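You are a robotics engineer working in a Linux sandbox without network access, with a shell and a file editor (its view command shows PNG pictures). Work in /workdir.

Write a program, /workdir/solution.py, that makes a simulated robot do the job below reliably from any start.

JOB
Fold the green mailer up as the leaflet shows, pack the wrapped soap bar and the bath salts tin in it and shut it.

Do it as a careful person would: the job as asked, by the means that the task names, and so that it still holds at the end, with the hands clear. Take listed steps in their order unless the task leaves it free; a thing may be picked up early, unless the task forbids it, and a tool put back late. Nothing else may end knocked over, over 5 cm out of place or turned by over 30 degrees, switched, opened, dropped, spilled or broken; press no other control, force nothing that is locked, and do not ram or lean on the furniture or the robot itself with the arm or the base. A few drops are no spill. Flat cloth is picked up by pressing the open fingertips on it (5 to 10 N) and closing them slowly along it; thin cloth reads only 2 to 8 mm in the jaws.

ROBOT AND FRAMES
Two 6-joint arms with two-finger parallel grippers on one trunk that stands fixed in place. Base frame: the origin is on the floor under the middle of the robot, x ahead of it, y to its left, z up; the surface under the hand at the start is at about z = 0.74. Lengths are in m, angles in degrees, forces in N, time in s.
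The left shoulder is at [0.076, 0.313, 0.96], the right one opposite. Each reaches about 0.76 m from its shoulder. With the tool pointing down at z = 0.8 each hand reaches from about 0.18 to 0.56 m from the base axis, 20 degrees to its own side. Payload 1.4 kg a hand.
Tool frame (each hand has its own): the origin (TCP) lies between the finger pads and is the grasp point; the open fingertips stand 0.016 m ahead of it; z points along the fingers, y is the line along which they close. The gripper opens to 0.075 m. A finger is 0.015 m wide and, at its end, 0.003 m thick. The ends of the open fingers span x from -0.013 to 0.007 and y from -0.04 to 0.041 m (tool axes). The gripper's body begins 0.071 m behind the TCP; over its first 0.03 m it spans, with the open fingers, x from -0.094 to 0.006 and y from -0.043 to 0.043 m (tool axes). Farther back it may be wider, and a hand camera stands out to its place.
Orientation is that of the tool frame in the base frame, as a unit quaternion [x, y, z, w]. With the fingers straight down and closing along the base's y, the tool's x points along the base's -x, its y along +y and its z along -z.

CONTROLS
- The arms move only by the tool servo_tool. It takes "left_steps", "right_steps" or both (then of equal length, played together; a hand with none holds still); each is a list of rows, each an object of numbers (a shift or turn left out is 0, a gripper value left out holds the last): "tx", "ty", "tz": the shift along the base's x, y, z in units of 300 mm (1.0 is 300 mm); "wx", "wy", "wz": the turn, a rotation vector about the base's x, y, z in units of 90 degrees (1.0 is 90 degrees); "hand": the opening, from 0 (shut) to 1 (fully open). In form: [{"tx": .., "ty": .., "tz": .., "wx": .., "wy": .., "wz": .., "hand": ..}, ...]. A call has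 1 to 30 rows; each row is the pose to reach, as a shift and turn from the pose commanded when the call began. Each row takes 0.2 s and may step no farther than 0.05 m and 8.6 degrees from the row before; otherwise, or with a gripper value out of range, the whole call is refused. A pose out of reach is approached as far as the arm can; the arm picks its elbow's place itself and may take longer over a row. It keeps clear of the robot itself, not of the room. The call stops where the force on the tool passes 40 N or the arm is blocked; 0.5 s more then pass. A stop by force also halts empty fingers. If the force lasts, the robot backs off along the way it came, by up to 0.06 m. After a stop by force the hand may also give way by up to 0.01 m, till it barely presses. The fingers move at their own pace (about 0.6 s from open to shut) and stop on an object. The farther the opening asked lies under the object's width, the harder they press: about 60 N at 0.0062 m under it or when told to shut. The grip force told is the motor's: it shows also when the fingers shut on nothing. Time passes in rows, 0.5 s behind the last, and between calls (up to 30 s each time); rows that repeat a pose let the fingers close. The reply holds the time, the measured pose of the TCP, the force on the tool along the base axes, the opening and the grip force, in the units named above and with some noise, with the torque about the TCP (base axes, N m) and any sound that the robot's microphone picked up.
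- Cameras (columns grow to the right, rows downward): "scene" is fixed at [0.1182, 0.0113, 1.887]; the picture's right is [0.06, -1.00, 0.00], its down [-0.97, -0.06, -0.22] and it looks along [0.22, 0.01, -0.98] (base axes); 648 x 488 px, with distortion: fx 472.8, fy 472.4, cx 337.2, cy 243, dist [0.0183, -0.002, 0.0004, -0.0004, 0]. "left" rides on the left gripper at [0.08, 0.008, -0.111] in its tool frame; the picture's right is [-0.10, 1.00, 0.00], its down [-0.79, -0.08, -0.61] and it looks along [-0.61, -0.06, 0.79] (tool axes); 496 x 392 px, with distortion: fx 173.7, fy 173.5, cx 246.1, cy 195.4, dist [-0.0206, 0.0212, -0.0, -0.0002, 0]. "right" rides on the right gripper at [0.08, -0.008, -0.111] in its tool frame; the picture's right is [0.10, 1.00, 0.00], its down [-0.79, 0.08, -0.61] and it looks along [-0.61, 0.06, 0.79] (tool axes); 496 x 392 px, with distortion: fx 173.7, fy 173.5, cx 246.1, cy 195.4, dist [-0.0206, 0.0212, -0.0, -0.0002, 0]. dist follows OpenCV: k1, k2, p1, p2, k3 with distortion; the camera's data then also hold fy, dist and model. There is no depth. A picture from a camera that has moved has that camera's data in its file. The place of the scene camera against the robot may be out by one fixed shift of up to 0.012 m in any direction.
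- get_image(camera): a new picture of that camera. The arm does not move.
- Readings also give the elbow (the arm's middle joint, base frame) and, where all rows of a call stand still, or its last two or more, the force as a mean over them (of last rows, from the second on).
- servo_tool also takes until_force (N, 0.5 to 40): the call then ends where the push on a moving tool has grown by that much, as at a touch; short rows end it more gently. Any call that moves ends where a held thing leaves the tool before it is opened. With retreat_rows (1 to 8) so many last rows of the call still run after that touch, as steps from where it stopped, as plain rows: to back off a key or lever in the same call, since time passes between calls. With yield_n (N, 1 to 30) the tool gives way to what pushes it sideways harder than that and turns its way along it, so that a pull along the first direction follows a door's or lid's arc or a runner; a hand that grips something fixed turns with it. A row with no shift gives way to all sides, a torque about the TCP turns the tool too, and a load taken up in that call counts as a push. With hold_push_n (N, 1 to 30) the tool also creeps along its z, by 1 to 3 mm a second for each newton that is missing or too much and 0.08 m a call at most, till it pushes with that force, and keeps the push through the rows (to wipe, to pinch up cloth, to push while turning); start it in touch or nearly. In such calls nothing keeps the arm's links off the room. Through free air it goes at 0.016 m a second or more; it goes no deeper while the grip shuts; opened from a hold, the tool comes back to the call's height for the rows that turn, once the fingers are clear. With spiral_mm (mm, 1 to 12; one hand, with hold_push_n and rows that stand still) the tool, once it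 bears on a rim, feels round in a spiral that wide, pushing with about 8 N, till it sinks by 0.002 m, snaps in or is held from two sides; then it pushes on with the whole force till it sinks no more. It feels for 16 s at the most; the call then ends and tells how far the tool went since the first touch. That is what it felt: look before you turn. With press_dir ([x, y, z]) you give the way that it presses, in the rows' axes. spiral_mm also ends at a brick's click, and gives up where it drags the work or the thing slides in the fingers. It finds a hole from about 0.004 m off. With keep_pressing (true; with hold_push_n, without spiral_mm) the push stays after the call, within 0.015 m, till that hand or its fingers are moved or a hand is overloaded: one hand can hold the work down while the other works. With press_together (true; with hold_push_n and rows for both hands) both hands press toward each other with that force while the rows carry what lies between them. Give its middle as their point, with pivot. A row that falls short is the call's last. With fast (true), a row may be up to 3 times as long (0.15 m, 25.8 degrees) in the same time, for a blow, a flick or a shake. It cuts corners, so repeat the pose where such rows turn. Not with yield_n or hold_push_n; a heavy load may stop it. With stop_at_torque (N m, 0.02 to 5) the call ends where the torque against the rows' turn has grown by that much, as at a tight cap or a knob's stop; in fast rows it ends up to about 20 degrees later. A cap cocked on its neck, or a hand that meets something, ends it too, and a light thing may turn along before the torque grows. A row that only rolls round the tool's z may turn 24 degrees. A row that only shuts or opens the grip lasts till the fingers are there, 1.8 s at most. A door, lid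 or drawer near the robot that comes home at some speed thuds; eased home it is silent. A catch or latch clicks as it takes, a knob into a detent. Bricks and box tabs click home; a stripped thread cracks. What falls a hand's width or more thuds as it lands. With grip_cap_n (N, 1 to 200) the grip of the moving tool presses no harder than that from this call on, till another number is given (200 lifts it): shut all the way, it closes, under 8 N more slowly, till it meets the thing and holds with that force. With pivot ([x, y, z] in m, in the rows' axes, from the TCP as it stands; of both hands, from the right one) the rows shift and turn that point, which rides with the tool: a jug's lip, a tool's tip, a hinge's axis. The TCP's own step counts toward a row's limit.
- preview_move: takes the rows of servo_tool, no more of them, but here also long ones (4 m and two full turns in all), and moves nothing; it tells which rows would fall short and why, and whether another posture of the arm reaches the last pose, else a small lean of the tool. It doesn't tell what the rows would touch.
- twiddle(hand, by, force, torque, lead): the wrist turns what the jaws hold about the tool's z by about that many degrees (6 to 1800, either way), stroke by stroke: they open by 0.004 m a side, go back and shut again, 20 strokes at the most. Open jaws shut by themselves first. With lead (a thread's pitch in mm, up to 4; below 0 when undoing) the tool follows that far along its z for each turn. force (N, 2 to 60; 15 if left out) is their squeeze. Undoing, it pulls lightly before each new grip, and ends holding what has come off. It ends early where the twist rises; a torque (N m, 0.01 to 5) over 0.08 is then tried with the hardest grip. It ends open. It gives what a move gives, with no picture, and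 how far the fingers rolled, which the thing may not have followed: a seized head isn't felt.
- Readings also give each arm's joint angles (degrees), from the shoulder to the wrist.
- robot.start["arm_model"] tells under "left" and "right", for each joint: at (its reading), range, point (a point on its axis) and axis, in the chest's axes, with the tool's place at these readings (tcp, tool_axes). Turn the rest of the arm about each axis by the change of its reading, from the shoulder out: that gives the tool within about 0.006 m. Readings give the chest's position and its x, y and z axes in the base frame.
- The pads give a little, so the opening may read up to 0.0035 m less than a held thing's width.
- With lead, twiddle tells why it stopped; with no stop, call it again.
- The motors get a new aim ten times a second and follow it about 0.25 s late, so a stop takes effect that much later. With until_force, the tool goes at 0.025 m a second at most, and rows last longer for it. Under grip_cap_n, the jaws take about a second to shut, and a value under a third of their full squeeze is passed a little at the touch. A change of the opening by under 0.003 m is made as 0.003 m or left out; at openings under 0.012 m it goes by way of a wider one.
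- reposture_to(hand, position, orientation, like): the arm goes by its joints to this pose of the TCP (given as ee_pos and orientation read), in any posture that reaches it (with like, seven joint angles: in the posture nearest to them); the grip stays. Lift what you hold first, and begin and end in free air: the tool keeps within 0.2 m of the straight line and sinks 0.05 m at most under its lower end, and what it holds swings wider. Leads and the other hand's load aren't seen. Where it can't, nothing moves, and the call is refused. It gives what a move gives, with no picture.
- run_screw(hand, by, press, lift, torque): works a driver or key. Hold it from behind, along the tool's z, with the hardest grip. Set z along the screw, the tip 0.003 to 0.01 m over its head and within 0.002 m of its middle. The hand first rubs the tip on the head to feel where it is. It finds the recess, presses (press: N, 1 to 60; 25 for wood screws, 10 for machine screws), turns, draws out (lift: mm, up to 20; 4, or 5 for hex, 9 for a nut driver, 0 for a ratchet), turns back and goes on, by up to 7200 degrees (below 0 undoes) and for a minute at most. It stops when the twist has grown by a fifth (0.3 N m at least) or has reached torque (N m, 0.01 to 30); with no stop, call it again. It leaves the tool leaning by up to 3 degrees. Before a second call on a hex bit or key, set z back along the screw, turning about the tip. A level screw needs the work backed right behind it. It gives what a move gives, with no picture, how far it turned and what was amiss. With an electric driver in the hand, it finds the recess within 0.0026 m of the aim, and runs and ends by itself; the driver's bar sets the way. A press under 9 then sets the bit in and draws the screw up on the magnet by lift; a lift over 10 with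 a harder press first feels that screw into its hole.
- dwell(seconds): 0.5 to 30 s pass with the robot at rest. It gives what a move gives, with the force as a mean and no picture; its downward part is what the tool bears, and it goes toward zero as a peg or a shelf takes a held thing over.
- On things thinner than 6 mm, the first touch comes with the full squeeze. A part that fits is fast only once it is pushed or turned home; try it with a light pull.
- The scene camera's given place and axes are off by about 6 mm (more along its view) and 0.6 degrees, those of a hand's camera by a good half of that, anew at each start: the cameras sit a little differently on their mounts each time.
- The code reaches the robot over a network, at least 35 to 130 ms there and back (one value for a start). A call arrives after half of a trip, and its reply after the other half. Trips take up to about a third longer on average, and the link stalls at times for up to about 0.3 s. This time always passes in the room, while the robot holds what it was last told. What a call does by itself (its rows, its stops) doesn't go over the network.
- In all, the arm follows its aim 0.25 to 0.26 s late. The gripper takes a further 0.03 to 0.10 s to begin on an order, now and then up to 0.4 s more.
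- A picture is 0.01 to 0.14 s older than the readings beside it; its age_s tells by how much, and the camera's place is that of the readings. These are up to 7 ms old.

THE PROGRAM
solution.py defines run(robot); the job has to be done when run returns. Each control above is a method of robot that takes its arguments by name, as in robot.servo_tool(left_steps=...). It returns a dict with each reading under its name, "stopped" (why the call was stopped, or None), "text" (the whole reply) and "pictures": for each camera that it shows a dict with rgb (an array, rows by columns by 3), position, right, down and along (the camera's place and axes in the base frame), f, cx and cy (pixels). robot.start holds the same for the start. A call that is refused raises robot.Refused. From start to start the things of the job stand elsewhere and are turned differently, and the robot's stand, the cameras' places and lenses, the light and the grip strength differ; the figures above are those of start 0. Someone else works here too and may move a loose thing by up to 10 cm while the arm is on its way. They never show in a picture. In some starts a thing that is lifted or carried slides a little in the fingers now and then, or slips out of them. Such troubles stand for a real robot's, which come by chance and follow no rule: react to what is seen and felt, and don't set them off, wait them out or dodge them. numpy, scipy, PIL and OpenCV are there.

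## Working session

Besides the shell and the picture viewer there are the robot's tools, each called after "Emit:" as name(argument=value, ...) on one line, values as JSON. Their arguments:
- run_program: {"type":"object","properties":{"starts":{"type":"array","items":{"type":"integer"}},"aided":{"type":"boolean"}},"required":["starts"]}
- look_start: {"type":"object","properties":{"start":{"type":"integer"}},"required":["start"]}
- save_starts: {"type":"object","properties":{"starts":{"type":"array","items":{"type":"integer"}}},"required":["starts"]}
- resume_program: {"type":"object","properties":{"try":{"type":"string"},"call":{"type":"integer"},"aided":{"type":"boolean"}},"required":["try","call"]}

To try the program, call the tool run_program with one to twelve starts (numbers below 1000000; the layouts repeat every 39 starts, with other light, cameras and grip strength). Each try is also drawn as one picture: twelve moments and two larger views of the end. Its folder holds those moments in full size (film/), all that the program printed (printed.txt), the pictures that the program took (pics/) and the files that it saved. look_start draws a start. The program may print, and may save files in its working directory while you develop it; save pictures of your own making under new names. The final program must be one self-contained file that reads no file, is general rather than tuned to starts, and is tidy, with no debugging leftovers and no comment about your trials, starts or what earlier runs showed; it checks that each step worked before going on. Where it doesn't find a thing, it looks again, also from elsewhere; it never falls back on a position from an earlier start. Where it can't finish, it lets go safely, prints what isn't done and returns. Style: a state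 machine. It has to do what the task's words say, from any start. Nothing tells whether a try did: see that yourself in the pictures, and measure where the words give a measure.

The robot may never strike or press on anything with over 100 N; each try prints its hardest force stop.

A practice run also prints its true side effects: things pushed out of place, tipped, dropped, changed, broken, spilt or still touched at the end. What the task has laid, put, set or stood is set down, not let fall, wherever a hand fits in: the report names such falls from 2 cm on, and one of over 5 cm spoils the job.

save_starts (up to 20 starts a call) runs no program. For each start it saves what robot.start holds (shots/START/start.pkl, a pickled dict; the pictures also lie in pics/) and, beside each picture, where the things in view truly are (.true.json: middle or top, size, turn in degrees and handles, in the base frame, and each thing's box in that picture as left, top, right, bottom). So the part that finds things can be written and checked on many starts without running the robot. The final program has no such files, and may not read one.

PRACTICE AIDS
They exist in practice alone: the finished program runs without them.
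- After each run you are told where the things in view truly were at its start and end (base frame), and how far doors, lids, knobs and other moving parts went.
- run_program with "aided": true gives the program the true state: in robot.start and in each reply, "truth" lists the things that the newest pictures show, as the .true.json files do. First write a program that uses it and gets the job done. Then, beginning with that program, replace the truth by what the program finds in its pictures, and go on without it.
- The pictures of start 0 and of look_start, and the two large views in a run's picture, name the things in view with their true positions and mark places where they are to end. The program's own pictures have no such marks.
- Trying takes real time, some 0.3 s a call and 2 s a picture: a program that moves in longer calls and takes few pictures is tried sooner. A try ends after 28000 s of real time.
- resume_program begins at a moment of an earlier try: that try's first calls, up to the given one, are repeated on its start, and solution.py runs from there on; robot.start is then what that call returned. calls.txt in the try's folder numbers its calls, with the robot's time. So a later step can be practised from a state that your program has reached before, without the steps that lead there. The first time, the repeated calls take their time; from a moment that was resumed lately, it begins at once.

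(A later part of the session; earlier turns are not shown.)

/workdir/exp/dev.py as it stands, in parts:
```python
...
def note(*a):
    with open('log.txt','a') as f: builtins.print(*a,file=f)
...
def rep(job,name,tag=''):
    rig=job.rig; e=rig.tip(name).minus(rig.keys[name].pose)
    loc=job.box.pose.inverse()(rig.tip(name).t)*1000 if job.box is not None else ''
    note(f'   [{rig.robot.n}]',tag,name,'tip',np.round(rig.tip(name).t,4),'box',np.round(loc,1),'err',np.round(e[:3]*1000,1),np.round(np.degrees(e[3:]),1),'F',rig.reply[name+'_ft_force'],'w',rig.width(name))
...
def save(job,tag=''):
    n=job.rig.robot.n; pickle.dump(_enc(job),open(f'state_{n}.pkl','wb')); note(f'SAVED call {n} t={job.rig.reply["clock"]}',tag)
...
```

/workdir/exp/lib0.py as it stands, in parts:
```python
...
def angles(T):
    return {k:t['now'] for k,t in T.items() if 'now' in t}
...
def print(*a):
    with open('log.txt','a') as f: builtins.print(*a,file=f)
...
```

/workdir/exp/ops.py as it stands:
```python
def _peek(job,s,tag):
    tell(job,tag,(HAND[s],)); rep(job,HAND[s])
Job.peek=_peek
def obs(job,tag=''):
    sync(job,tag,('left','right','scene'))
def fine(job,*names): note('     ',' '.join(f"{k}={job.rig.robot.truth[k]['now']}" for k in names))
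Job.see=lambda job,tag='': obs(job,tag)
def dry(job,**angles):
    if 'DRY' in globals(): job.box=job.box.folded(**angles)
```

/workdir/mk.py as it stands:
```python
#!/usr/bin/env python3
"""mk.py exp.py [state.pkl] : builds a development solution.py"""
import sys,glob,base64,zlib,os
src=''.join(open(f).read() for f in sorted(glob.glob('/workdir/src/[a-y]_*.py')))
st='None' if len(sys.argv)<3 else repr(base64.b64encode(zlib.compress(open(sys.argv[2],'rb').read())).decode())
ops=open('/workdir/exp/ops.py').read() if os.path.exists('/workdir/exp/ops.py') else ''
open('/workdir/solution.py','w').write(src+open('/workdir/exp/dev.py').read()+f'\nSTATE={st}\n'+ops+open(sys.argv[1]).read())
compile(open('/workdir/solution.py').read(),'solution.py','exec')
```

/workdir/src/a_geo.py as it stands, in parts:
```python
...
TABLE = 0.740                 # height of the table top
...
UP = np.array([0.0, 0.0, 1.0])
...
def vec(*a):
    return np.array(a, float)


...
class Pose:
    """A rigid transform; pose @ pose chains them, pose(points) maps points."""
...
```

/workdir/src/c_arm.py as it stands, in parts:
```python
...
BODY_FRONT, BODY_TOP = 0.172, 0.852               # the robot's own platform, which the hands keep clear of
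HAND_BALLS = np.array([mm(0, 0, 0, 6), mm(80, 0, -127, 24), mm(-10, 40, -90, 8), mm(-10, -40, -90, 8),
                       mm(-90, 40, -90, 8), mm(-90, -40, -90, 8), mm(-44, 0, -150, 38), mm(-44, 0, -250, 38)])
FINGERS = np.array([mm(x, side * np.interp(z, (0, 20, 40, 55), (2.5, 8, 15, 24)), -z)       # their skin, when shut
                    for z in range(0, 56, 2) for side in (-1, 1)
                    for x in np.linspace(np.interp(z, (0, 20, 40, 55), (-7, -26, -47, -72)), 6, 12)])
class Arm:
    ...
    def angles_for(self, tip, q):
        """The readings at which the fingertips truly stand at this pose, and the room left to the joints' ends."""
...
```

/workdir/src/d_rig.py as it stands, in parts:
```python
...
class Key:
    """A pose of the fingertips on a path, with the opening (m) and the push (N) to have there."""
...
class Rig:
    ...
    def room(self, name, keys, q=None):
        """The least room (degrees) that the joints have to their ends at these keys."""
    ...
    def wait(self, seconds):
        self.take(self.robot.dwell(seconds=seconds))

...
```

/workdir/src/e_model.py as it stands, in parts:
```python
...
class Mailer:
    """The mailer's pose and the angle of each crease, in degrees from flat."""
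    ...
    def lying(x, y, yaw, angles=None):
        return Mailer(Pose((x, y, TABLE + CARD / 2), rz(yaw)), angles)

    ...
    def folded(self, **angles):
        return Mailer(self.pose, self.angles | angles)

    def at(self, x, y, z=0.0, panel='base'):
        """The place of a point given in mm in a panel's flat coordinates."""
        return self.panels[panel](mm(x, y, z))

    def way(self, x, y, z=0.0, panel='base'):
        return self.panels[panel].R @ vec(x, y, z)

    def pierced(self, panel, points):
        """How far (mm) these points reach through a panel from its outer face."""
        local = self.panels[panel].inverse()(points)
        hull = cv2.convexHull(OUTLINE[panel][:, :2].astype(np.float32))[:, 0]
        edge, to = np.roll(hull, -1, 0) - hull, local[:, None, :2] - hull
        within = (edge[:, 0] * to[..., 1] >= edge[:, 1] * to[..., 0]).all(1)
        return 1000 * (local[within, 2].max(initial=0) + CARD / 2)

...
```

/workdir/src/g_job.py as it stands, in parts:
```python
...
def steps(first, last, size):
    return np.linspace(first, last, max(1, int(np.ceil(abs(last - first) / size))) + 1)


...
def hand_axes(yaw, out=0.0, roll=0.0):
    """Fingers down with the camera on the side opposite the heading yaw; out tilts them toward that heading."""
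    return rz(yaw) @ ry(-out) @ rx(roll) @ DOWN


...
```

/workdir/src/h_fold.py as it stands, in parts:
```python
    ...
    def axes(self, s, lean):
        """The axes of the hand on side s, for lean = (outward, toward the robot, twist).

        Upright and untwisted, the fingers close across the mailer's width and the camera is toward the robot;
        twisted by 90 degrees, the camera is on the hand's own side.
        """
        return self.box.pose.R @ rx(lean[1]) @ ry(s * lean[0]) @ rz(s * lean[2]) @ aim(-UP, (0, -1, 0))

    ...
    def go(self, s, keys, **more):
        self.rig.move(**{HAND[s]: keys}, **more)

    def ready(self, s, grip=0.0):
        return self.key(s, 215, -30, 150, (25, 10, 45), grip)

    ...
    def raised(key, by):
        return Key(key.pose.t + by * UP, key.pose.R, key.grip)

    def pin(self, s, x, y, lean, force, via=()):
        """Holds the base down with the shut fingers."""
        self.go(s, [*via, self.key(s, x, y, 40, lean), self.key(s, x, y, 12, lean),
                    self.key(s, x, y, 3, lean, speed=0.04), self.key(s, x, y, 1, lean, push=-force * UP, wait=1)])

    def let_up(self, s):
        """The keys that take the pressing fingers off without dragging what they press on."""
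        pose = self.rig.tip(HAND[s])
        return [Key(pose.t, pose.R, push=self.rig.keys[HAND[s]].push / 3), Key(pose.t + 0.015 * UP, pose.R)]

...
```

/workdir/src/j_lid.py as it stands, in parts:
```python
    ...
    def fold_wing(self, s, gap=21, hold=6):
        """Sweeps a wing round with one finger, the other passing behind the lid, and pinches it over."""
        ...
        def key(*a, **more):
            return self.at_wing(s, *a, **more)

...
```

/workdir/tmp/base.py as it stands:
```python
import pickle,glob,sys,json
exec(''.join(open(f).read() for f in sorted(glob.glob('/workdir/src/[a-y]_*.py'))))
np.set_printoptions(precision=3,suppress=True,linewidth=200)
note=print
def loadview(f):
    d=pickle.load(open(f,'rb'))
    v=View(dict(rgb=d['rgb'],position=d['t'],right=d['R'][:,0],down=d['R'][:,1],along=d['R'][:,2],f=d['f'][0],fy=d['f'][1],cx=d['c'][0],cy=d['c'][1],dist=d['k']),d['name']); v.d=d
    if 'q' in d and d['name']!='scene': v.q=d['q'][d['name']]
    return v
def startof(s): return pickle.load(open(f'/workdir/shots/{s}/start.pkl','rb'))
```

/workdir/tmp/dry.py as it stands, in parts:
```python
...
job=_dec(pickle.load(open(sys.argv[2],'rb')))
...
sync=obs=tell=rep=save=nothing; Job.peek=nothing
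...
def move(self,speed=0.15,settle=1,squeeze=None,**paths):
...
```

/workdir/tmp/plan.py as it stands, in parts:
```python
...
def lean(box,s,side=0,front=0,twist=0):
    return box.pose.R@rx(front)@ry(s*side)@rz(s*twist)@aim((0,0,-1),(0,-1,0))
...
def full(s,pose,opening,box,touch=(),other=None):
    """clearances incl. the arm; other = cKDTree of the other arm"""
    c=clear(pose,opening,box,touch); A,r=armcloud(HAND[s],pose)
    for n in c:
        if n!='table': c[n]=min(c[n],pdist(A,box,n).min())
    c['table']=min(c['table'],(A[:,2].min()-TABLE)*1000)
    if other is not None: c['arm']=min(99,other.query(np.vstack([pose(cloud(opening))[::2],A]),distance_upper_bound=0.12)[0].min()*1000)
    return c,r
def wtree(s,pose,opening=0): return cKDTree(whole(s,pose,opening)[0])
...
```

```bash
cd /workdir && cat > tmp/p10.py <<'EOF'
exec(open('/workdir/tmp/plan.py').read())
B=Mailer.lying(0.37,0,-90,dict(front=90,back=90,lid=-36,tuck=58,outerR=90,topR=90,innerR=90,outerL=90,topL=90,innerL=90,earFR=90,earFL=90,earBR=90,earBL=90,wingR=95,wingL=95))
def mn(c): k=min(c,key=c.get); return c[k],k
def onlid(L,o,x=15,d=85,T=58):
    b=B.folded(lid=L,tuck=T); R=lean(b,-1,*o); p=b.at(-x,118+d,0,'lid'); n=b.way(0,0,1,'lid')
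    g=b.pierced('lid',Pose(p,R)(FINGERS)); return Pose(p-n*g/1000,R),b,g
print('A')
for o in itertools.product((20,35,50,65),(-10,0,10),(0,30,60)):
    out=[]
    for L in (-42,-20,0,25,50,70,90):
        p,b,g=onlid(L,o); c,r=full(-1,p,0,b); c.pop('lid'); out.append(f'{g:.0f}/{r:.0f}/{mn(c)[0]:.0f}')
    print(o,' '.join(out))
EOF
python3 tmp/p10.py
```

```text
A
(20, -10, 0) 23/-90/0 11/-90/-0 7/6/4 6/18/12 5/29/16 3/37/17 3/42/17
(20, -10, 30) 29/-90/-1 16/-90/1 7/1/1 6/16/9 5/27/14 3/35/17 2/42/17
(20, -10, 60) 35/-90/-1 18/-90/0 8/3/0 6/17/8 5/28/15 3/35/17 3/42/18
(20, 0, 0) 30/-90/-1 16/17/0 7/25/1 7/32/9 6/41/15 4/39/17 2/37/17
(20, 0, 30) 40/-90/-1 21/12/0 11/22/0 7/31/7 5/40/13 4/40/16 3/38/17
(20, 0, 60) 54/-90/-1 24/14/0 12/23/1 6/32/4 5/40/12 4/40/16 3/38/18
(20, 10, 0) 40/33/-1 22/35/-0 11/39/-0 7/43/6 6/38/13 5/34/16 3/32/17
(20, 10, 30) 56/30/-1 28/33/0 16/37/1 7/44/3 6/39/11 5/35/14 3/33/17
(20, 10, 60) 57/33/-1 33/34/-1 18/38/0 6/44/0 6/38/9 5/35/15 3/33/17
(35, -10, 0) 23/-90/-1 11/17/-0 7/25/4 7/34/12 5/42/16 3/38/17 4/36/17
(35, -10, 30) 29/-90/-1 15/13/-1 7/23/1 7/33/9 6/43/16 5/39/17 3/37/17
(35, -10, 60) 38/-90/-1 19/14/0 9/24/-0 7/34/7 6/42/14 5/39/17 4/36/18
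(35, 0, 0) 30/30/-1 16/34/-0 7/40/0 7/43/9 6/37/15 4/33/17 2/31/17
(35, 0, 30) 42/26/-1 21/32/-1 11/38/1 7/44/6 6/38/13 5/34/16 4/32/17
(35, 0, 60) 50/29/-1 25/34/0 13/39/1 7/43/4 6/37/12 5/33/16 5/31/18
(35, 10, 0) 41/48/-1 22/49/-0 11/44/-0 7/38/6 7/32/13 5/29/16 3/27/17
(35, 10, 30) 54/47/-1 29/48/0 15/45/-1 7/38/3 6/33/11 6/30/16 5/27/17
(35, 10, 60) 54/50/-1 36/49/-1 19/44/0 7/37/0 6/32/9 6/29/14 5/27/17
(50, -10, 0) 23/29/-0 11/36/-0 7/38/4 7/38/13 6/36/17 4/33/17 4/31/7
(50, -10, 30) 31/26/-1 17/34/0 7/39/0 7/39/9 6/37/15 6/33/17 4/31/16
(50, -10, 60) 42/28/-1 22/35/0 11/39/0 7/40/6 6/36/14 6/32/18 6/30/18
(50, 0, 0) 30/41/-1 16/41/-1 7/41/0 7/38/10 6/32/15 5/29/17 3/27/16
(50, 0, 30) 44/41/-1 22/42/0 12/42/1 7/38/6 7/32/13 6/29/17 5/27/17
(50, 0, 60) 45/42/-1 30/42/-0 15/43/-1 7/37/3 7/31/12 6/28/16 6/26/18
(50, 10, 0) 41/43/-1 21/44/-1 11/39/-0 7/33/6 7/28/13 6/25/17 4/23/16
(50, 10, 30) 49/44/-1 30/45/-0 17/40/0 7/33/2 7/28/10 6/25/15 6/23/17
(50, 10, 60) 51/45/-1 41/46/-0 22/39/0 9/32/0 7/27/8 6/24/14 6/22/18
(65, -10, 0) 22/24/-1 11/24/-0 7/25/1 7/25/4 6/26/6 4/26/6 12/26/1
(65, -10, 30) 36/24/-1 18/24/0 9/25/-0 7/26/8 7/26/13 6/27/11 5/26/2
(65, -10, 60) 36/24/-1 29/25/-0 14/25/-1 7/26/4 7/27/12 7/26/17 7/25/5
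(65, 0, 0) 30/26/-1 16/27/-0 7/27/0 7/28/3 7/28/5 5/25/6 3/24/4
(65, 0, 30) 39/27/-1 24/27/-0 13/28/0 7/29/4 7/28/13 7/25/12 6/23/4
(65, 0, 60) 40/27/-1 33/28/-1 20/28/-1 7/30/0 7/26/9 7/23/15 7/22/12
(65, 10, 0) 39/28/-1 21/29/-0 11/30/-0 7/30/2 7/25/4 6/22/6 4/21/4
(65, 10, 30) 42/29/-0 33/30/-0 18/31/0 7/29/1 7/25/10 7/22/13 6/21/6
(65, 10, 60) 47/30/-1 36/30/-1 29/31/-0 12/28/0 7/23/6 7/20/12 7/19/17
```

```bash
cd /workdir && cat > tmp/p11.py <<'EOF'
exec(open('/workdir/tmp/p10.py').read().split("print('A')")[0])
def ontuck(L,T,o,x=20,r=33):
    b=B.folded(lid=L,tuck=T); R=lean(b,1,*o); p=b.at(x,227.3+r,0,'tuck'); n=b.way(0,0,1,'tuck')
    g=b.pierced('tuck',Pose(p,R)(FINGERS)); return Pose(p-n*g/1000,R),b,g
ST=((45,50),(46,80),(50,112),(59,114),(67,110))
AT=[wtree(-1,onlid(L,(42,0,0),20,80)[0]) for L,T in ST]
res=[]
for o in itertools.product((30,45,60),(15,25,35,45),(30,60,90,110)):
    out=[]; sc=99
    for (L,T),A in zip(ST,AT):
        p,b,g=ontuck(L,T,o); c,r=full(1,p,0,b,other=A); c.pop('tuck'); a=c.pop('arm'); out.append(f'{g:.0f}/{r:.0f}/{mn(c)[0]:.0f}/{a:.0f}'); sc=min(sc,r,mn(c)[0]*1.5,a/2,25-g)
    res.append((sc,o,out))
for r in sorted(res,reverse=True)[:10]: print(r)
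print('stop')
ST=(-20,20,35,48); AT=[wtree(-1,onlid(L,(42,0,0),20,80)[0]) for L in ST]; res=[]
for o in itertools.product((30,45,55),(20,28,36,45),(60,75,90,105)):
  for x in (0,15):
    R=lean(B,1,*o); p=B.at(x,-56,2); g=B.pierced('front',Pose(p,R)(FINGERS)); p=Pose(B.at(x,-56-g,2),R); out=[]; sc=99
    for L,A in zip(ST,AT):
        b=B.folded(lid=L); c,r=full(1,p,0,b,other=A); c.pop('front'); a=c.pop('arm'); out.append(f'{r:.0f}/{mn(c)[0]:.0f}{mn(c)[1]}/{a:.0f}'); sc=min(sc,r,mn(c)[0]*1.5,a/2,25-g)
    res.append((sc,o,x,round(g),out))
for r in sorted(res,reverse=True)[:10]: print(r)
EOF
python3 tmp/p11.py
```

```text
(np.float64(12.26010130945258), (30, 35, 110), ['4/17/27/66', '4/16/27/60', '6/15/18/52', '6/14/13/51', '6/14/8/51'])
(np.float64(11.164657546232302), (30, 45, 90), ['5/15/28/65', '4/14/29/59', '5/14/22/50', '5/13/17/49', '5/12/7/49'])
(np.float64(11.002132046950218), (30, 35, 90), ['5/18/29/65', '4/17/28/58', '5/17/18/49', '5/16/13/47', '5/15/7/46'])
(np.float64(9.840967464074037), (30, 25, 110), ['4/20/27/65', '4/19/25/59', '6/19/14/51', '6/18/8/49', '6/17/7/49'])
(np.float64(9.690682025512546), (45, 35, 90), ['6/13/28/66', '5/12/28/60', '6/12/16/51', '6/11/10/50', '6/10/6/50'])
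(np.float64(9.42521596262888), (30, 45, 110), ['4/13/28/66', '4/13/27/60', '5/12/22/52', '6/12/18/51', '6/9/8/52'])
(np.float64(8.677292659290401), (45, 35, 110), ['5/11/27/65', '6/10/27/60', '6/10/17/53', '7/9/12/52', '7/9/8/53'])
(np.float64(8.49661914341684), (30, 45, 60), ['6/16/31/65', '4/15/28/58', '3/15/16/48', '3/14/11/45', '3/13/6/44'])
(np.float64(7.962311680449527), (45, 45, 60), ['6/11/30/66', '6/10/28/59', '5/10/17/49', '4/9/11/48', '4/9/5/48'])
(np.float64(7.524554834384901), (45, 45, 90), ['6/10/28/66', '6/9/28/61', '6/9/21/52', '6/8/15/51', '6/8/7/51'])
stop
(np.float64(9.927282138787213), (30, 36, 90), 15, 5, ['10/8table/99', '10/8table/99', '10/8table/96', '10/7tuck/79'])
(np.float64(9.927282138763621), (30, 36, 90), 0, 5, ['10/8table/99', '10/8table/97', '10/8table/83', '10/7tuck/73'])
(np.float64(9.12895482001347), (45, 28, 105), 15, 6, ['10/6table/99', '10/6table/99', '10/6table/99', '10/6table/89'])
(np.float64(9.12895482001347), (45, 28, 105), 0, 6, ['12/6table/99', '12/6table/99', '12/6table/99', '12/6table/82'])
(np.float64(8.027435459786076), (30, 28, 105), 15, 6, ['15/10table/99', '15/10table/99', '15/10table/88', '15/5tuck/79'])
(np.float64(8.027435459786076), (30, 28, 105), 0, 6, ['16/10table/99', '16/10table/88', '16/10table/76', '16/5tuck/66'])
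(np.float64(7.009371278469958), (45, 36, 90), 15, 6, ['10/5table/99', '10/5table/99', '10/5table/99', '10/5table/88'])
(np.float64(7.009371278469958), (45, 36, 90), 0, 6, ['11/5table/99', '11/5table/99', '11/5table/99', '11/5table/82'])
(np.float64(6.9503721969396715), (45, 36, 105), 15, 6, ['8/5table/99', '8/5table/99', '8/5table/99', '8/5table/99'])
(np.float64(6.9503721969396715), (45, 36, 105), 0, 6, ['8/5table/99', '8/5table/99', '8/5table/99', '8/5table/93'])
```

```bash
cd /workdir && cat >> src/j_lid.py <<'EOF'

    # ------------------------------------------------------------ shutting

    def on_lid(self, lid, force, gap=0.0, reach=80, **more):
        """The key at which the left hand's shut fingers hold the lid at this angle by its outer face."""
        box, R = self.box.folded(lid=lid), self.axes(-1, (42, 0, 0))
        gap += box.pierced('lid', Pose(box.at(-20, 118 + reach, 0, 'lid'), R)(FINGERS))
        return Key(box.at(-20, 118 + reach, -gap, 'lid'), R, 0.0, force * box.way(0, 0, 1, 'lid'), **more)

    def behind_tuck(self, lid, tuck, force, gap=0.0, **more):
        """The key at which the right hand's shut fingers hold the tuck flap at this angle by its outer face."""
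        box, R = self.box.folded(lid=lid, tuck=tuck), self.axes(1, (30, 35, 100))
        gap += box.pierced('tuck', Pose(box.at(15, 260, 0, 'tuck'), R)(FINGERS))
        return Key(box.at(15, 260, -gap, 'tuck'), R, 0.0, force * box.way(0, -0.3, 1, 'tuck'), **more)

    def shut(self):
        rig, lid, tuck, lean = self.rig, self.box.angles['lid'], self.box.angles['tuck'], (30, 35, 100)
        self.go(1, [self.key(1, 40, -100, 80, lean), self.key(1, 5, -72, 15, lean), self.key(1, 5, -62, 3, lean, speed=0.04),
                    self.key(1, 5, -62, 1, lean, push=-5 * UP)])
        behind = self.on_lid(lid, 0, 12)
        self.go(-1, [self.key(-1, 160, 100, 200, (42, 10, 0)), Key(behind.pose.t + self.box.way(-0.06, 0.01, 0.05), behind.pose.R), behind])
        self.peek(-1, 'behind')
        self.go(-1, [self.on_lid(a, np.interp(a, (lid, 10), (0, 1))) for a in steps(lid, 20, 10)], speed=0.06)
        self.peek(-1, '20')
        self.go(-1, [self.on_lid(a, 1) for a in steps(20, 42, 10)], speed=0.06)
        self.peek(-1, '42')
        self.go(1, [*self.let_up(1), self.key(1, 15, -105, 50, lean), self.key(1, 15, -115, 140, lean),
                    self.behind_tuck(42, tuck, 0, 10)])
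        self.peek(1, 'at tuck')
        for lid, tuck, press, push in ((44, 70, 1.2, 1), (46, 90, 1.8, 1.7), (50, 112, 2.3, 2.3), (59, 114, 2.3, 2.3), (68, 110, 2, 2)):
            rig.move(speed=0.04, left=self.on_lid(lid, press), right=self.behind_tuck(lid, tuck, push))
            self.peek(1, f'{lid} {tuck}'); rep(self, 'left')
        self.go(1, [self.behind_tuck(68, 110, 0, 10), self.key(1, 40, -100, 120, lean), self.ready(1)])
        self.peek(1, 'off')
        self.go(-1, [self.on_lid(a, 1.5) for a in (75, 83, 90)] + [self.on_lid(91, 6)], speed=0.04)
        self.peek(1, 'down')
        rig.wait(8)
        self.go(-1, [*self.let_up(-1), self.raised(self.on_lid(90, 0), 0.07), self.ready(-1)])
EOF
cat > exp/e64.py <<'EOF'
def carry(job,s,pos,yaw,tilt,width,goal,gyaw):
    rig=job.rig; R=hand_axes(yaw,tilt); G=hand_axes(gyaw,tilt); p=vec(*pos[:2],TABLE+0.005)
    job.go(s,[Key(p+0.1*UP,R,0.075),Key(p+0.03*UP,R,0.075),Key(p,R,0.075,speed=0.05)]); job.peek(s,'at thing')
    job.go(s,Key(p,R,0.0,wait=7),squeeze=20); job.peek(s,'gripped')
    g=job.box.at(*goal,6); side=job.box.at(s*170,0,0)
    job.go(s,[Key(p+0.03*UP,R,speed=0.06),Key(vec(*side[:2],TABLE+0.1),G),Key(g+0.085*UP,G)]); job.peek(s,'over')
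    job.go(s,[Key(g+0.01*UP,G,speed=0.08),Key(g,G,push=-2*UP,speed=0.03,wait=1)]); job.peek(s,'down')
    job.go(s,[Key(g,G,width+0.007,wait=3),Key(g+0.09*UP,G,width+0.007,speed=0.08),job.ready(s)])
def main(job):
    rig=job.rig; s=-1; sync(job)
    job.go(-1,[*job.let_up(-1),job.key(-1,52,-32,100,(8,12,0)),job.ready(-1)])
    lean=(12,0,90)
    job.pin(1,30,-18,lean,14,[job.key(1,120,-40,130,(15,8,80)),job.key(1,30,-25,100,lean)]); obs(job,'pinned'); save(job)
    job.fold_wing(-1); job.go(-1,job.ready(-1)); obs(job,'wing'); dry(job,wingL=95)
    job.go(1,[*job.let_up(1),job.key(1,30,-25,100,lean),job.ready(1)]); obs(job,'free'); save(job)
    T=rig.robot.truth; so=T['wrapped soap bar']; ti=T['bath salts tin']; note(so,ti)
    carry(job,-1,so['centre'],(so['yaw']+90)%180-90,20,0.046,(-20,3),job.box.yaw+90); obs(job,'soap')
    carry(job,1,ti['centre'],10,20,0.051,(38,0),job.box.yaw+180); obs(job,'tin'); save(job)
    job.shut(); obs(job,'shut'); save(job); rig.wait(20); obs(job,'later')
EOF
python3 tmp/dry.py exp/e64.py runs/080_start8/state_307.pkl && ./mk.py exp/e64.py runs/080_start8/state_307.pkl
```

```text
main:11 l rows 12 room 39@2  outerL1@0 topL1@0 innerL2@0 earFL4@0 lid6@0 wingL8@0
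pin:768 r rows 18 room 43@9  front7@17
fold_wing:982 l rows 13 room 10@7  wingL7@12
fold_wing:986 l rows 2 room 13@1  wingL7@0
fold_wing:986 l rows 2 room 13@0  
fold_wing:986 l rows 1 room 13@0  
fold_wing:986 l rows 1 room 14@0  
fold_wing:986 l rows 1 room 14@0 arm 55@0 wingL4@0
fold_wing:986 l rows 1 room 15@0 arm 46@0 wingL3@0
fold_wing:986 l rows 1 room 16@0 arm 38@0 wingL1@0
fold_wing:986 l rows 1 room 18@0 arm 33@0 wingL0@0
fold_wing:987 l rows 3 room 18@0 arm 29@2 !!! wingL-1@1 lid3@2
fold_wing:989 l rows 4 room 21@0 arm 35@0 wingL-1@1 lid-1@0 tuck8@2
fold_wing:992 l rows 9 room 11@8 arm 28@0 !!! wingL-1@3 lid3@0
main:14 l rows 8 room 17@0  
main:15 r rows 12 room 43@4  front7@0
{'name': 'wrapped soap bar', 'centre': [0.56, 0.158, 0.749], 'size': [0.07, 0.046, 0.018], 'yaw': -155.0, 'tilt': 0, 'foot_top_z': [0.74, 0.758]} {'name': 'bath salts tin', 'centre': [0.582, -0.338, 0.749], 'size': [0.051, 0.051, 0.018], 'yaw': 94.0, 'tilt': 0, 'foot_top_z': [0.74, 0.758]}
carry:3 l rows 18 room 29@10  wingL0@17 lid0@17
carry:4 l rows 8 room 47@0  wingL0@0 lid0@0
carry:6 l rows 16 room 42@2  lid0@0 wingL0@0
carry:7 l rows 8 room 52@0  
carry:8 l rows 18 room 43@17  wingL7@7
carry:3 r rows 17 room 38@9  
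carry:4 r rows 8 room 56@2  
carry:6 r rows 20 room 47@14  
carry:7 r rows 8 room 53@0  wingR0@3 tuck7@7
carry:8 r rows 17 room 45@16  wingR-0@5 front2@1 back2@1 lid2@2 tuck7@2
shut:1010 r rows 17 room -10@12 !!!  front7@16
shut:1013 l rows 14 room 24@10  
shut:1015 l rows 14 room 41@0  tuck-1@7 lid-1@2 wingL1@2
shut:1017 l rows 4 room 49@0  tuck-1@2 wingL-0@3
shut:1019 r rows 11 room -12@2 !!!  front7@0
shut:1023 l rows 3 room 49@0 arm 56@2 wingL-0@0 tuck4@0
shut:1023 r rows 3 room 35@2 arm 56@2 
shut:1023 l rows 2 room 49@0 arm 47@1 wingL-1@1 tuck7@0
shut:1023 r rows 2 room 34@1 arm 47@1 
shut:1023 l rows 2 room 50@0 arm 35@1 wingL-1@0
shut:1023 r rows 2 room 33@1 arm 35@1 
shut:1023 l rows 3 room 50@0 arm 32@2 wingL-1@0
shut:1023 r rows 3 room 31@2 arm 32@2 
shut:1023 l rows 3 room 50@0 arm 32@0 wingL-1@0
shut:1023 r rows 3 room 19@2 arm 32@0 
shut:1025 r rows 15 room 18@0 arm 48@0 
shut:1027 l rows 7 room 50@0  wingL-1@3
shut:1030 l rows 12 room 43@11  wingL-1@1
time 98
```

```bash
cd /workdir && cat > tmp/p12.py <<'EOF'
exec(open('/workdir/tmp/p10.py').read().split("print('A')")[0])
for o in ((30,35,100),(30,28,100),(40,25,100),(40,20,105),(45,28,105)):
  for p in ((40,-100,80),(5,-72,15),(5,-62,2),(15,-105,50),(15,-85,50),(15,-95,110)):
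    r,q=room('right',Pose(B.at(*p),lean(B,1,*o))); print(o,p,round(r),np.round(q))
EOF
python3 tmp/p12.py
```

```text
(30, 35, 100) (40, -100, 80) 10 [ 64.   3. 155. -22. 103. -51.]
(30, 35, 100) (5, -72, 15) -5 [ 62.  28. 147. -40. 102. -52.]
(30, 35, 100) (5, -62, 2) 5 [ 60.  32. 146. -43. 101. -54.]
(30, 35, 100) (15, -105, 50) -3 [ 68.  15. 152. -31. 106. -48.]
(30, 35, 100) (15, -85, 50) -3 [ 63.  16. 150. -31. 103. -51.]
(30, 35, 100) (15, -95, 110) 14 [ 65.   1. 146. -11. 104. -50.]
(30, 28, 100) (40, -100, 80) 12 [ 60.   1. 151. -13.  96. -50.]
(30, 28, 100) (5, -72, 15) 10 [ 59.  25. 144. -30.  95. -51.]
(30, 28, 100) (5, -62, 2) 16 [ 57.  29. 143. -33.  94. -52.]
(30, 28, 100) (15, -105, 50) 10 [ 64.  13. 149. -22.  98. -47.]
(30, 28, 100) (15, -85, 50) 10 [ 60.  14. 146. -22.  96. -50.]
(30, 28, 100) (15, -95, 110) 16 [ 62.   0. 142.  -3.  97. -48.]
(40, 25, 100) (40, -100, 80) 9 [ 53.  -1. 157. -23.  83. -53.]
(40, 25, 100) (5, -72, 15) 13 [ 53.  26. 150. -42.  82. -53.]
(40, 25, 100) (5, -62, 2) 13 [ 51.  30. 148. -45.  81. -54.]
(40, 25, 100) (15, -105, 50) 10 [ 58.  12. 155. -34.  86. -50.]
(40, 25, 100) (15, -85, 50) 11 [ 54.  14. 153. -33.  83. -53.]
(40, 25, 100) (15, -95, 110) 13 [ 56.  -3. 149. -13.  85. -51.]
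(40, 20, 105) (40, -100, 80) 10 [ 51.  -1. 155. -18.  78. -57.]
(40, 20, 105) (5, -72, 15) 14 [ 51.  25. 148. -36.  78. -57.]
(40, 20, 105) (5, -62, 2) 14 [ 49.  29. 146. -39.  77. -58.]
(40, 20, 105) (15, -105, 50) 11 [ 56.  11. 153. -29.  82. -53.]
(40, 20, 105) (15, -85, 50) 12 [ 52.  13. 150. -27.  79. -56.]
(40, 20, 105) (15, -95, 110) 14 [ 54.  -3. 147.  -8.  80. -55.]
(45, 28, 105) (40, -100, 80) 6 [ 52.   1. 163. -36.  80. -60.]
(45, 28, 105) (5, -72, 15) 8 [ 52.  30. 154. -56.  80. -60.]
(45, 28, 105) (5, -62, 2) 11 [ 50.  35. 152. -59.  79. -61.]
(45, 28, 105) (15, -105, 50) 6 [ 57.  16. 161. -49.  84. -57.]
(45, 28, 105) (15, -85, 50) 6 [ 53.  17. 158. -47.  81. -59.]
(45, 28, 105) (15, -95, 110) 10 [ 55.  -3. 155. -24.  82. -58.]
```

```bash
cd /workdir && sed -i "s/self.box.angles\['tuck'\], (30, 35, 100)/self.box.angles['tuck'], (38, 26, 103)/" src/j_lid.py && sed -i "s/job.pin(1,30,-18,lean,14/job.pin(1,40,-18,lean,14/; s/lean=(12,0,90)/lean=(15,0,90)/; s/job.key(1,30,-25,100,lean)/job.key(1,40,-25,100,lean)/g; s/%180-90,20,0.046,(-20,3),job.box.yaw+90/%180-90,0,0.046,(-28,0),job.box.yaw+0/; s/ti\['centre'\],10,20,0.051,(38,0)/ti['centre'],10,8,0.051,(40,0)/" exp/e64.py && python3 tmp/dry.py exp/e64.py runs/080_start8/state_307.pkl | grep -E '!!!|carry|pin' ; ./mk.py exp/e64.py runs/080_start8/state_307.pkl
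```

```text
pin:768 r rows 17 room 46@8  front6@16
carry:3 l rows 18 room -90@9 !!!  
carry:4 l rows 8 room -90@0 !!!  
carry:6 l rows 25 room -90@0 !!!  table-260@16
carry:7 l rows 8 room -90@0 !!!  table-260@0
carry:8 l rows 18 room -90@0 !!!  table-265@0
carry:3 r rows 17 room -90@9 !!!  
carry:4 r rows 8 room -2@0 !!!  
carry:6 r rows 20 room -90@3 !!!  table-280@13
carry:7 r rows 8 room -90@0 !!!  table-280@1
carry:8 r rows 17 room -90@0 !!!  table-280@13
shut:1010 r rows 17 room -90@0 !!!  table-280@3
shut:1013 l rows 14 room -90@0 !!!  table-258@0
shut:1015 l rows 14 room -90@0 !!!  table-254@13
shut:1017 l rows 4 room -90@0 !!!  table-255@3
shut:1019 r rows 46 room -90@0 !!! arm 48@42 table-280@18
shut:1023 l rows 3 room -90@0 !!! arm 52@0 table-255@0
shut:1023 r rows 3 room -90@0 !!! arm 52@0 table-280@0
shut:1023 l rows 2 room -90@0 !!!  table-255@1
shut:1023 r rows 2 room -90@0 !!!  table-280@0
shut:1023 l rows 2 room -90@0 !!!  table-255@1
shut:1023 r rows 2 room -90@0 !!!  table-280@0
shut:1023 l rows 3 room -90@0 !!!  table-255@2
shut:1023 r rows 3 room -90@0 !!!  table-280@2
shut:1023 l rows 3 room -90@0 !!! arm 56@2 table-256@2
shut:1023 r rows 3 room -90@0 !!! arm 56@2 table-280@2
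shut:1025 r rows 15 room -90@0 !!! arm 51@0 table-280@10
shut:1027 l rows 7 room -90@0 !!!  table-256@6
shut:1030 l rows 41 room -90@0 !!!  table-258@40
```

Emit:
resume_program(try="080_start8", call=307, aided=true)

```text
start 8: the program ran to its end; ended at 524 s after 37 calls; force stops 0; side effects: none; picture: runs/081_start8/film.png
truly, at the start (base frame, m): green mailer middle [0.437, -0.01, 0.741], turned -93.0 degrees; wrapped soap bar middle [0.572, 0.149, 0.749], turned -123.0 degrees; green mailer inside top [0.441, -0.011, 0.742], turned -93.0 degrees; bath salts tin middle [0.582, -0.338, 0.749], turned 94.0 degrees; green mailer left inner wall middle [0.447, 0.178, 0.741], turned to 0.0 degrees (shut 90.0, open 0.0); green mailer left wall top middle [0.445, 0.145, 0.741], turned to 0.0 degrees (shut 90.0, open 0.0); green mailer right inner wall middle [0.428, -0.198, 0.741], turned to 0.0 degrees (shut 90.0, open 0.0); green mailer left front ear middle [0.358, 0.107, 0.741], turned to -0.0 degrees (shut 90.0, open 0.0); green mailer left outer wall middle [0.443, 0.111, 0.741], turned to -0.0 degrees (shut 90.0, open 0.0); green mailer right wall top middle [0.43, -0.165, 0.741], turned to 0.0 degrees (shut 90.0, open 0.0)
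truly, at the end (base frame, m): green mailer middle [0.368, 0.012, 0.741], turned -88.0 degrees; wrapped soap bar middle [0.56, 0.158, 0.749], turned -155.0 degrees; green mailer inside top [0.372, 0.012, 0.742], turned -88.0 degrees; bath salts tin middle [0.582, -0.338, 0.749], turned 94.0 degrees; green mailer left wall top middle [0.365, 0.1, 0.803], turned to 88.9 degrees (shut 90.0, open 0.0); green mailer right wall top middle [0.371, -0.077, 0.803], turned to 88.0 degrees (shut 90.0, open 0.0); green mailer right lid wing middle [0.445, -0.066, 0.861], turned to 94.9 degrees (shut 90.0, open 0.0); green mailer left lid wing middle [0.439, 0.095, 0.861], turned to 95.3 degrees (shut 90.0, open 0.0); green mailer left outer wall middle [0.365, 0.103, 0.772], turned to 89.6 degrees (shut 90.0, open 0.0); green mailer right outer wall middle [0.371, -0.079, 0.772], turned to 89.6 degrees (shut 90.0, open 0.0); green mailer left inner wall middle [0.365, 0.097, 0.773], turned to 90.5 degrees (shut 90.0, open 0.0); green mailer right inner wall middle [0.371, -0.074, 0.773], turned to 91.4 degrees (shut 90.0, open 0.0); green mailer front wall middle [0.312, 0.01, 0.772], turned to 90.6 degrees (shut 90.0, open 0.0); green mailer lid middle [0.459, 0.015, 0.845], turned to -39.5 degrees (shut 90.0, open 0.0); green mailer tuck flap middle [0.487, 0.016, 0.915], turned to 54.5 degrees (shut 90.0, open 0.0); green mailer back wall middle [0.424, 0.014, 0.772], turned to 89.9 degrees (shut 90.0, open 0.0)
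truly, parts that move: green mailer left inner wall turns from 90 (shut) to 0 (open) degrees: 0 at the start, 0 to 90.5 on the way, 90.5 at the end; green mailer left wall top turns from 90 (shut) to 0 (open) degrees: 0 at the start, 0 to 88.9 on the way, 88.9 at the end; green mailer right inner wall turns from 90 (shut) to 0 (open) degrees: 0 at the start, 0 to 91.4 on the way, 91.4 at the end; green mailer left front ear turns from 90 (shut) to 0 (open) degrees: -0 at the start, -0 to -0 on the way, -0 at the end; green mailer left outer wall turns from 90 (shut) to 0 (open) degrees: -0 at the start, -0 to 89.6 on the way, 89.6 at the end; green mailer right wall top turns from 90 (shut) to 0 (open) degrees: 0 at the start, 0 to 88 on the way, 88 at the end; green mailer front wall turns from 90 (shut) to 0 (open) degrees: 90.8 at the start, 90.6 to 90.8 on the way, 90.6 at the end; green mailer back wall turns from 90 (shut) to 0 (open) degrees: 89.2 at the start, 89 to 90.8 on the way, 89.9 at the end
```

```bash
cd /workdir && ./lg 200 'front|back|outer.|top.|inner.|ear..' | grep -v -A1 sweep | grep -v '^--'; ./last 3 0.9 '*' 6
```

```text
== /workdir/runs/081_start8
[308]  M [0.368, 0.012, 0.741] yaw -88.0 tilt 0 lid=-38 tuck=57 wingR=95 wingL=1
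[313] pinned M [0.368, 0.012, 0.741] yaw -88.0 tilt 0 lid=-38 tuck=57 wingR=95 wingL=1
SAVED call 313 t=493.7 
[316] sweep M [0.368, 0.012, 0.741] yaw -88.0 tilt 0 lid=-31 tuck=57 wingR=95 wingL=5
   [316]  left tip [0.4567 0.1326 0.8401] box [-126.4   94.4   99.1] err [-0.2 -1.5 -2.6] [ 0.  -0.1 -0.3] F [4.5, -0.5, -2.6] w 0.0099
[318] sweep M [0.368, 0.012, 0.741] yaw -88.0 tilt 0 lid=-25 tuck=57 wingR=95 wingL=13
   [318]  left tip [0.4439 0.1323 0.8491] box [-126.4   81.6  108.1] err [ 1.2  0.1 -4.9] [ 0.4 -0.2  0.5] F [3.9, 2.5, -3.2] w 0.0099
[320] sweep M [0.368, 0.012, 0.741] yaw -88.0 tilt 0 lid=-25 tuck=56 wingR=95 wingL=28
   [320]  left tip [0.4372 0.131  0.8557] box [-125.1   74.9  114.7] err [ 1.1  2.  -3.5] [ 0.4 -0.   0.5] F [4.2, 1.5, -3.2] w 0.0188
[322] sweep M [0.368, 0.012, 0.741] yaw -88.0 tilt 0 lid=-26 tuck=55 wingR=95 wingL=42
   [322]  left tip [0.435  0.1267 0.8587] box [-120.9   72.7  117.7] err [ 1.7  2.9 -2.8] [ 0.2 -0.2  0.7] F [3.5, 2.4, -3.2] w 0.0319
[324] sweep M [0.368, 0.012, 0.741] yaw -88.0 tilt 0 lid=-27 tuck=54 wingR=95 wingL=54
   [324]  left tip [0.4373 0.12   0.8597] box [-114.1   74.8  118.7] err [1.5 3.2 0. ] [ 0.1 -0.5  0.4] F [-3.7, 1.3, 2.4] w 0.0438
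[326] sweep M [0.368, 0.012, 0.741] yaw -88.0 tilt 0 lid=-28 tuck=54 wingR=95 wingL=68
   [326]  left tip [0.4408 0.111  0.8576] box [-105.1   78.1  116.6] err [0.7 2.6 1.2] [-0.2 -0.2  0.1] F [-3.7, 2.0, 2.1] w 0.0557
[328] sweep M [0.368, 0.012, 0.741] yaw -88.0 tilt 0 lid=-30 tuck=54 wingL=87
   [328]  left tip [0.4417 0.0987 0.8593] box [-92.8  78.8 118.3] err [1.2 1.1 3.1] [-0.2 -0.4 -0.1] F [-0.1, 2.9, 2.1] w 0.0557
[330] sweep M [0.368, 0.012, 0.741] yaw -88.0 tilt 0 lid=-32 tuck=54 wingL=103
   [330]  left tip [0.4436 0.0881 0.8572] box [-82.1  80.5 116.2] err [0.8 1.2 2.7] [-0.2 -0.3 -0.2] F [0.6, 2.4, 3.0] w 0.0557
[332] under M [0.368, 0.012, 0.741] yaw -88.0 tilt 0 lid=-39 tuck=54 wingR=95 wingL=138
   [332]  left tip [0.4488 0.0633 0.8508] box [-57.2  85.4 109.8] err [-0.6  1.2  1.1] [-0.2 -0.3 -0.3] F [-3.2, 2.4, 3.3] w 0.038
[334] pinched M [0.368, 0.012, 0.741] yaw -88.0 tilt 0 lid=-39 tuck=54 wingR=95 wingL=161
   [334]  left tip [0.4545 0.0571 0.8466] box [-51.   91.  105.6] err [ 1.3  1.7 -0.1] [-0.2  0.1  0.1] F [-3.8, 2.4, 2.6] w 0.0203
[340] wing M [0.368, 0.012, 0.741] yaw -88.0 tilt 0 lid=-40 tuck=54 wingR=95 wingL=95
[344] free M [0.368, 0.012, 0.741] yaw -88.0 tilt 0 lid=-40 tuck=54 wingR=95 wingL=95
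SAVED call 344 t=524.0 
{'name': 'wrapped soap bar', 'centre': [0.56, 0.158, 0.749], 'size': [0.07, 0.046, 0.018], 'yaw': -155.0, 'tilt': 0, 'foot_top_z': [0.74, 0.758]} {'name': 'bath salts tin', 'centre': [0.582, -0.338, 0
Traceback (most recent call last):
  File "solution.py", line 1092, in run
    try: main(job)
         ~~~~^^^^^
  File "solution.py", line 1134, in main
    carry(job,-1,so['centre'],(so['yaw']+90)%180-90,0,0.046,(-28,0),job.box.yaw+0); obs(job,'soap')
    ~~~~~^^^^^^^^^^^^^^^^^^^^^^^^^^^^^^^^^^^^^^^^^^^^^^^^^^^^^^^^^^^^^^^^^^^^^^^^^
  File "solution.py", line 1120, in carry
    job.go(s,[Key(p+0.1*UP,R,0.075),Key(p+0.03*UP,R,0.075),Key(p,R,0.075,speed=0.05)]); job.peek(s,'at thing')
    ~~~~~~^^^^^^^^^^^^^^^^^^^^^^^^^^^^^^^^^^^^^^^^^^^^^^^^^^^^^^^^^^^^^^^^^^^^^^^^^^^^
  File "solution.py", line 752, in go
    self.rig.move(**{HAND[s]: keys}, **more)
    ~~~~~~~~~~~~~^^^^^^^^^^^^^^^^^^^^^^^^^^^
  File "solution.py", line 361, in move
    orders = {name: self.orders(name, r + r[-1:] * settle) for name, r in rows.items()}
                    ~~~~~~~~~~~^^^^^^^^^^^^^^^^^^^^^^^^^^^
  File "solution.py", line 349, in orders
    raise Trouble(f'the {name} hand cannot reach {np.round(pose.t, 3)}')
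<run_path>.Trouble: the left hand cannot reach [0.539 0.164 0.849]

SAVED call 344 t=524.0 end
```

View /workdir/tmp/m.png

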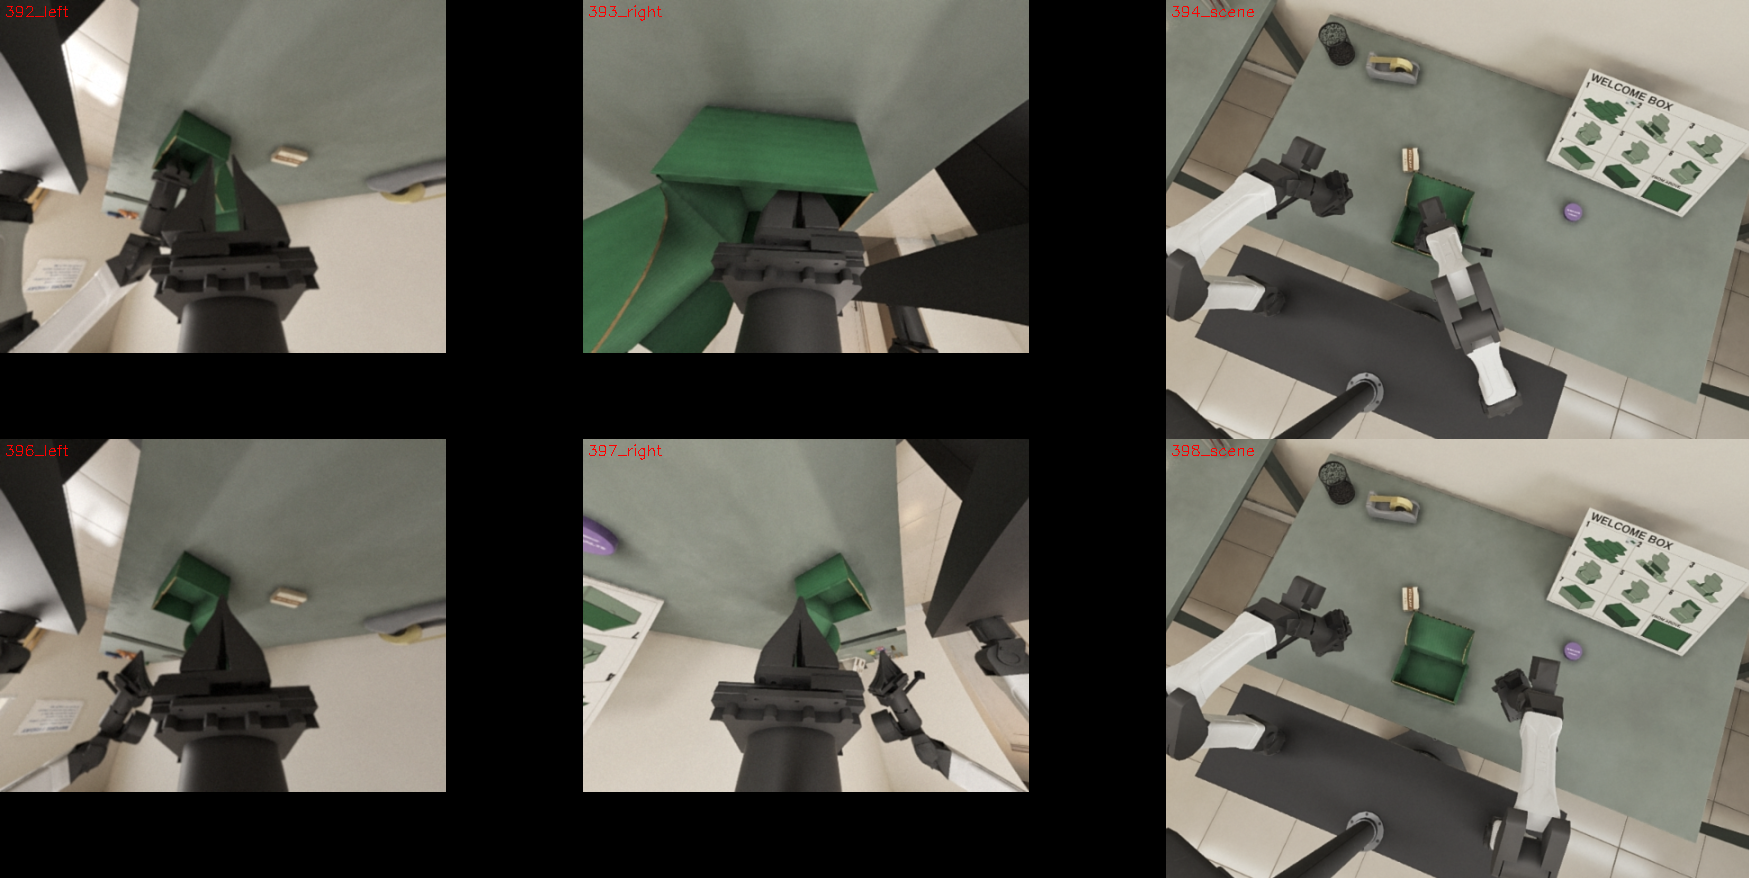

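```bash
cd /workdir && python3 - <<'EOF'
s=open('exp/e64.py').read()
s=s[:s.index('def main')]+'''def main(job):
    rig=job.rig; s=-1; sync(job)
    T=rig.robot.truth; so=T['wrapped soap bar']; R=hand_axes(-50,25); p=vec(*so['centre'][:2],TABLE+0.018); g=vec(0.45,0.30,TABLE+0.018)
    job.go(-1,[Key(p+0.08*UP,R,0.0),Key(p+0.01*UP,R),Key(p,R,push=-4*UP,speed=0.03,wait=1),Key(g,R,push=-4*UP,speed=0.06),Key(g+0.05*UP,R),job.ready(-1)]); obs(job,'slid')
    so=T['wrapped soap bar']; ti=T['bath salts tin']; note(so,ti)
    if 'DRY' in globals(): so['centre']=g
    carry(job,-1,so['centre'],(so['yaw']+90)%180-90,20,0.046,(-20,3),job.box.yaw+90); obs(job,'soap'); note(T['wrapped soap bar'])
    carry(job,1,ti['centre'],10,20,0.051,(38,0),job.box.yaw+180); obs(job,'tin'); note(T['bath salts tin']); save(job)
    job.shut(); obs(job,'shut'); save(job); rig.wait(20); obs(job,'later')
'''
open('exp/e65.py','w').write(s)
EOF
python3 tmp/dry.py exp/e65.py runs/081_start8/state_344.pkl | grep -E '!!!|carry|main' ; ./mk.py exp/e65.py runs/081_start8/state_344.pkl
```

```text
main:12 l rows 38 room 43@8  
carry:3 l rows 18 room 46@0  
carry:4 l rows 8 room 61@0  
carry:6 l rows 15 room 49@14  
carry:7 l rows 8 room 52@0  
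carry:8 l rows 18 room 43@17  wingL6@6
carry:3 r rows 17 room 38@9  
carry:4 r rows 8 room 56@2  
carry:6 r rows 20 room 47@14  
carry:7 r rows 8 room 53@0  wingR2@3
carry:8 r rows 17 room 45@16  front1@3 lid2@0 wingR2@5 back3@1
shut:1010 r rows 17 room -1@12 !!!  front3@16
shut:1019 r rows 11 room -5@2 !!!  front3@0
```

```bash
cd /workdir && cat > exp/t.py <<'EOF'
def main(job):
    arm=job.rig.arms['right']; q=arm.q; print(job.box.pose.t,job.box.yaw,np.degrees(arm.errors[:6]))
    for lean in ((38,26,103),(38,20,103),(45,20,103),(30,20,103)):
      for p in ((40,-100,80),(20,-85,45),(5,-72,15),(5,-62,1),(15,-105,50)):
        k=job.key(1,*p,lean); q,r=arm.angles_for(k.pose,q); b=k.pose(HAND_BALLS[:,:3])-HAND_BALLS[:,3:]
        print(lean,p,round(r),np.round(np.degrees(q)),np.round(np.maximum(b[:,0]-BODY_FRONT,b[:,2]-BODY_TOP)*1000))
EOF
python3 tmp/dry.py exp/t.py runs/081_start8/state_344.pkl
```

```text
[0.3644 0.0046 0.741 ] -89.04271479357465 [-0.6684 -0.1328 -0.443   1.5016  0.737  -1.7768]
(38, 26, 103) (40, -100, 80) 18 [ 57.  -1. 157. -24.  85. -53.] [ 87.  65.  18.  83.  42.  86.  57. 127.]
(38, 26, 103) (20, -85, 45) 7 [ 57.  14. 154. -36.  85. -54.] [102.  79.  32.  97.   7.  59.  22.  92.]
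(38, 26, 103) (5, -72, 15) 7 [ 56.  26. 150. -43.  85. -54.] [115.  92.  45. 110.   7.  72.  11.  62.]
(38, 26, 103) (5, -62, 1) 17 [ 54.  31. 148. -46.  84. -55.] [124. 102.  55. 120.  17.  82.  21.  48.]
(38, 26, 103) (15, -105, 50) 12 [ 61.  12. 155. -35.  89. -50.] [82. 59. 12. 77. 12. 56. 27. 97.]
(38, 20, 103) (40, -100, 80) 22 [ 54.  -1. 153. -17.  80. -53.] [ 87.  71.  23.  92.  53.  90.  63. 138.]
(38, 20, 103) (20, -85, 45) 18 [ 54.  13. 150. -28.  80. -52.] [102.  85.  38. 107.  18.  72.  28. 103.]
(38, 20, 103) (5, -72, 15) 16 [ 53.  24. 147. -35.  80. -53.] [115.  98.  50. 119.  16.  85.  25.  73.]
(38, 20, 103) (5, -62, 1) 26 [ 52.  29. 145. -37.  78. -54.] [124. 108.  60. 129.  26.  95.  35.  59.]
(38, 20, 103) (15, -105, 50) 17 [ 58.  11. 152. -27.  83. -49.] [ 82.  65.  17.  87.  23.  60.  33. 108.]
(45, 20, 103) (40, -100, 80) 17 [ 50.  -1. 158. -26.  72. -54.] [ 87.  77.  25.  94.  53.  91.  56. 122.]
(45, 20, 103) (20, -85, 45) 18 [ 50.  15. 155. -39.  72. -54.] [102.  91.  40. 109.  18.  72.  21.  87.]
(45, 20, 103) (5, -72, 15) 16 [ 50.  27. 151. -46.  72. -54.] [115. 104.  53. 122.  16.  85.  28.  57.]
(45, 20, 103) (5, -62, 1) 26 [ 49.  31. 149. -48.  71. -55.] [124. 114.  63. 132.  26.  95.  38.  43.]
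(45, 20, 103) (15, -105, 50) 18 [ 55.  12. 157. -39.  76. -51.] [82. 71. 20. 89. 23. 61. 26. 92.]
(30, 20, 103) (40, -100, 80) 20 [ 58.   1. 147.  -6.  87. -50.] [ 87.  64.  20.  90.  51.  86.  70. 151.]
(30, 20, 103) (20, -85, 45) 16 [ 57.  14. 144. -16.  87. -50.] [102.  79.  35. 105.  16.  74.  35. 116.]
(30, 20, 103) (5, -72, 15) 16 [ 57.  24. 140. -22.  87. -51.] [115.  91.  48. 118.  16.  86.  22.  86.]
(30, 20, 103) (5, -62, 1) 26 [ 55.  28. 139. -25.  86. -52.] [124. 101.  58. 128.  26.  96.  32.  72.]
(30, 20, 103) (15, -105, 50) 15 [ 62.  11. 145. -15.  90. -47.] [ 82.  58.  15.  85.  21.  56.  40. 121.]
time 0
```

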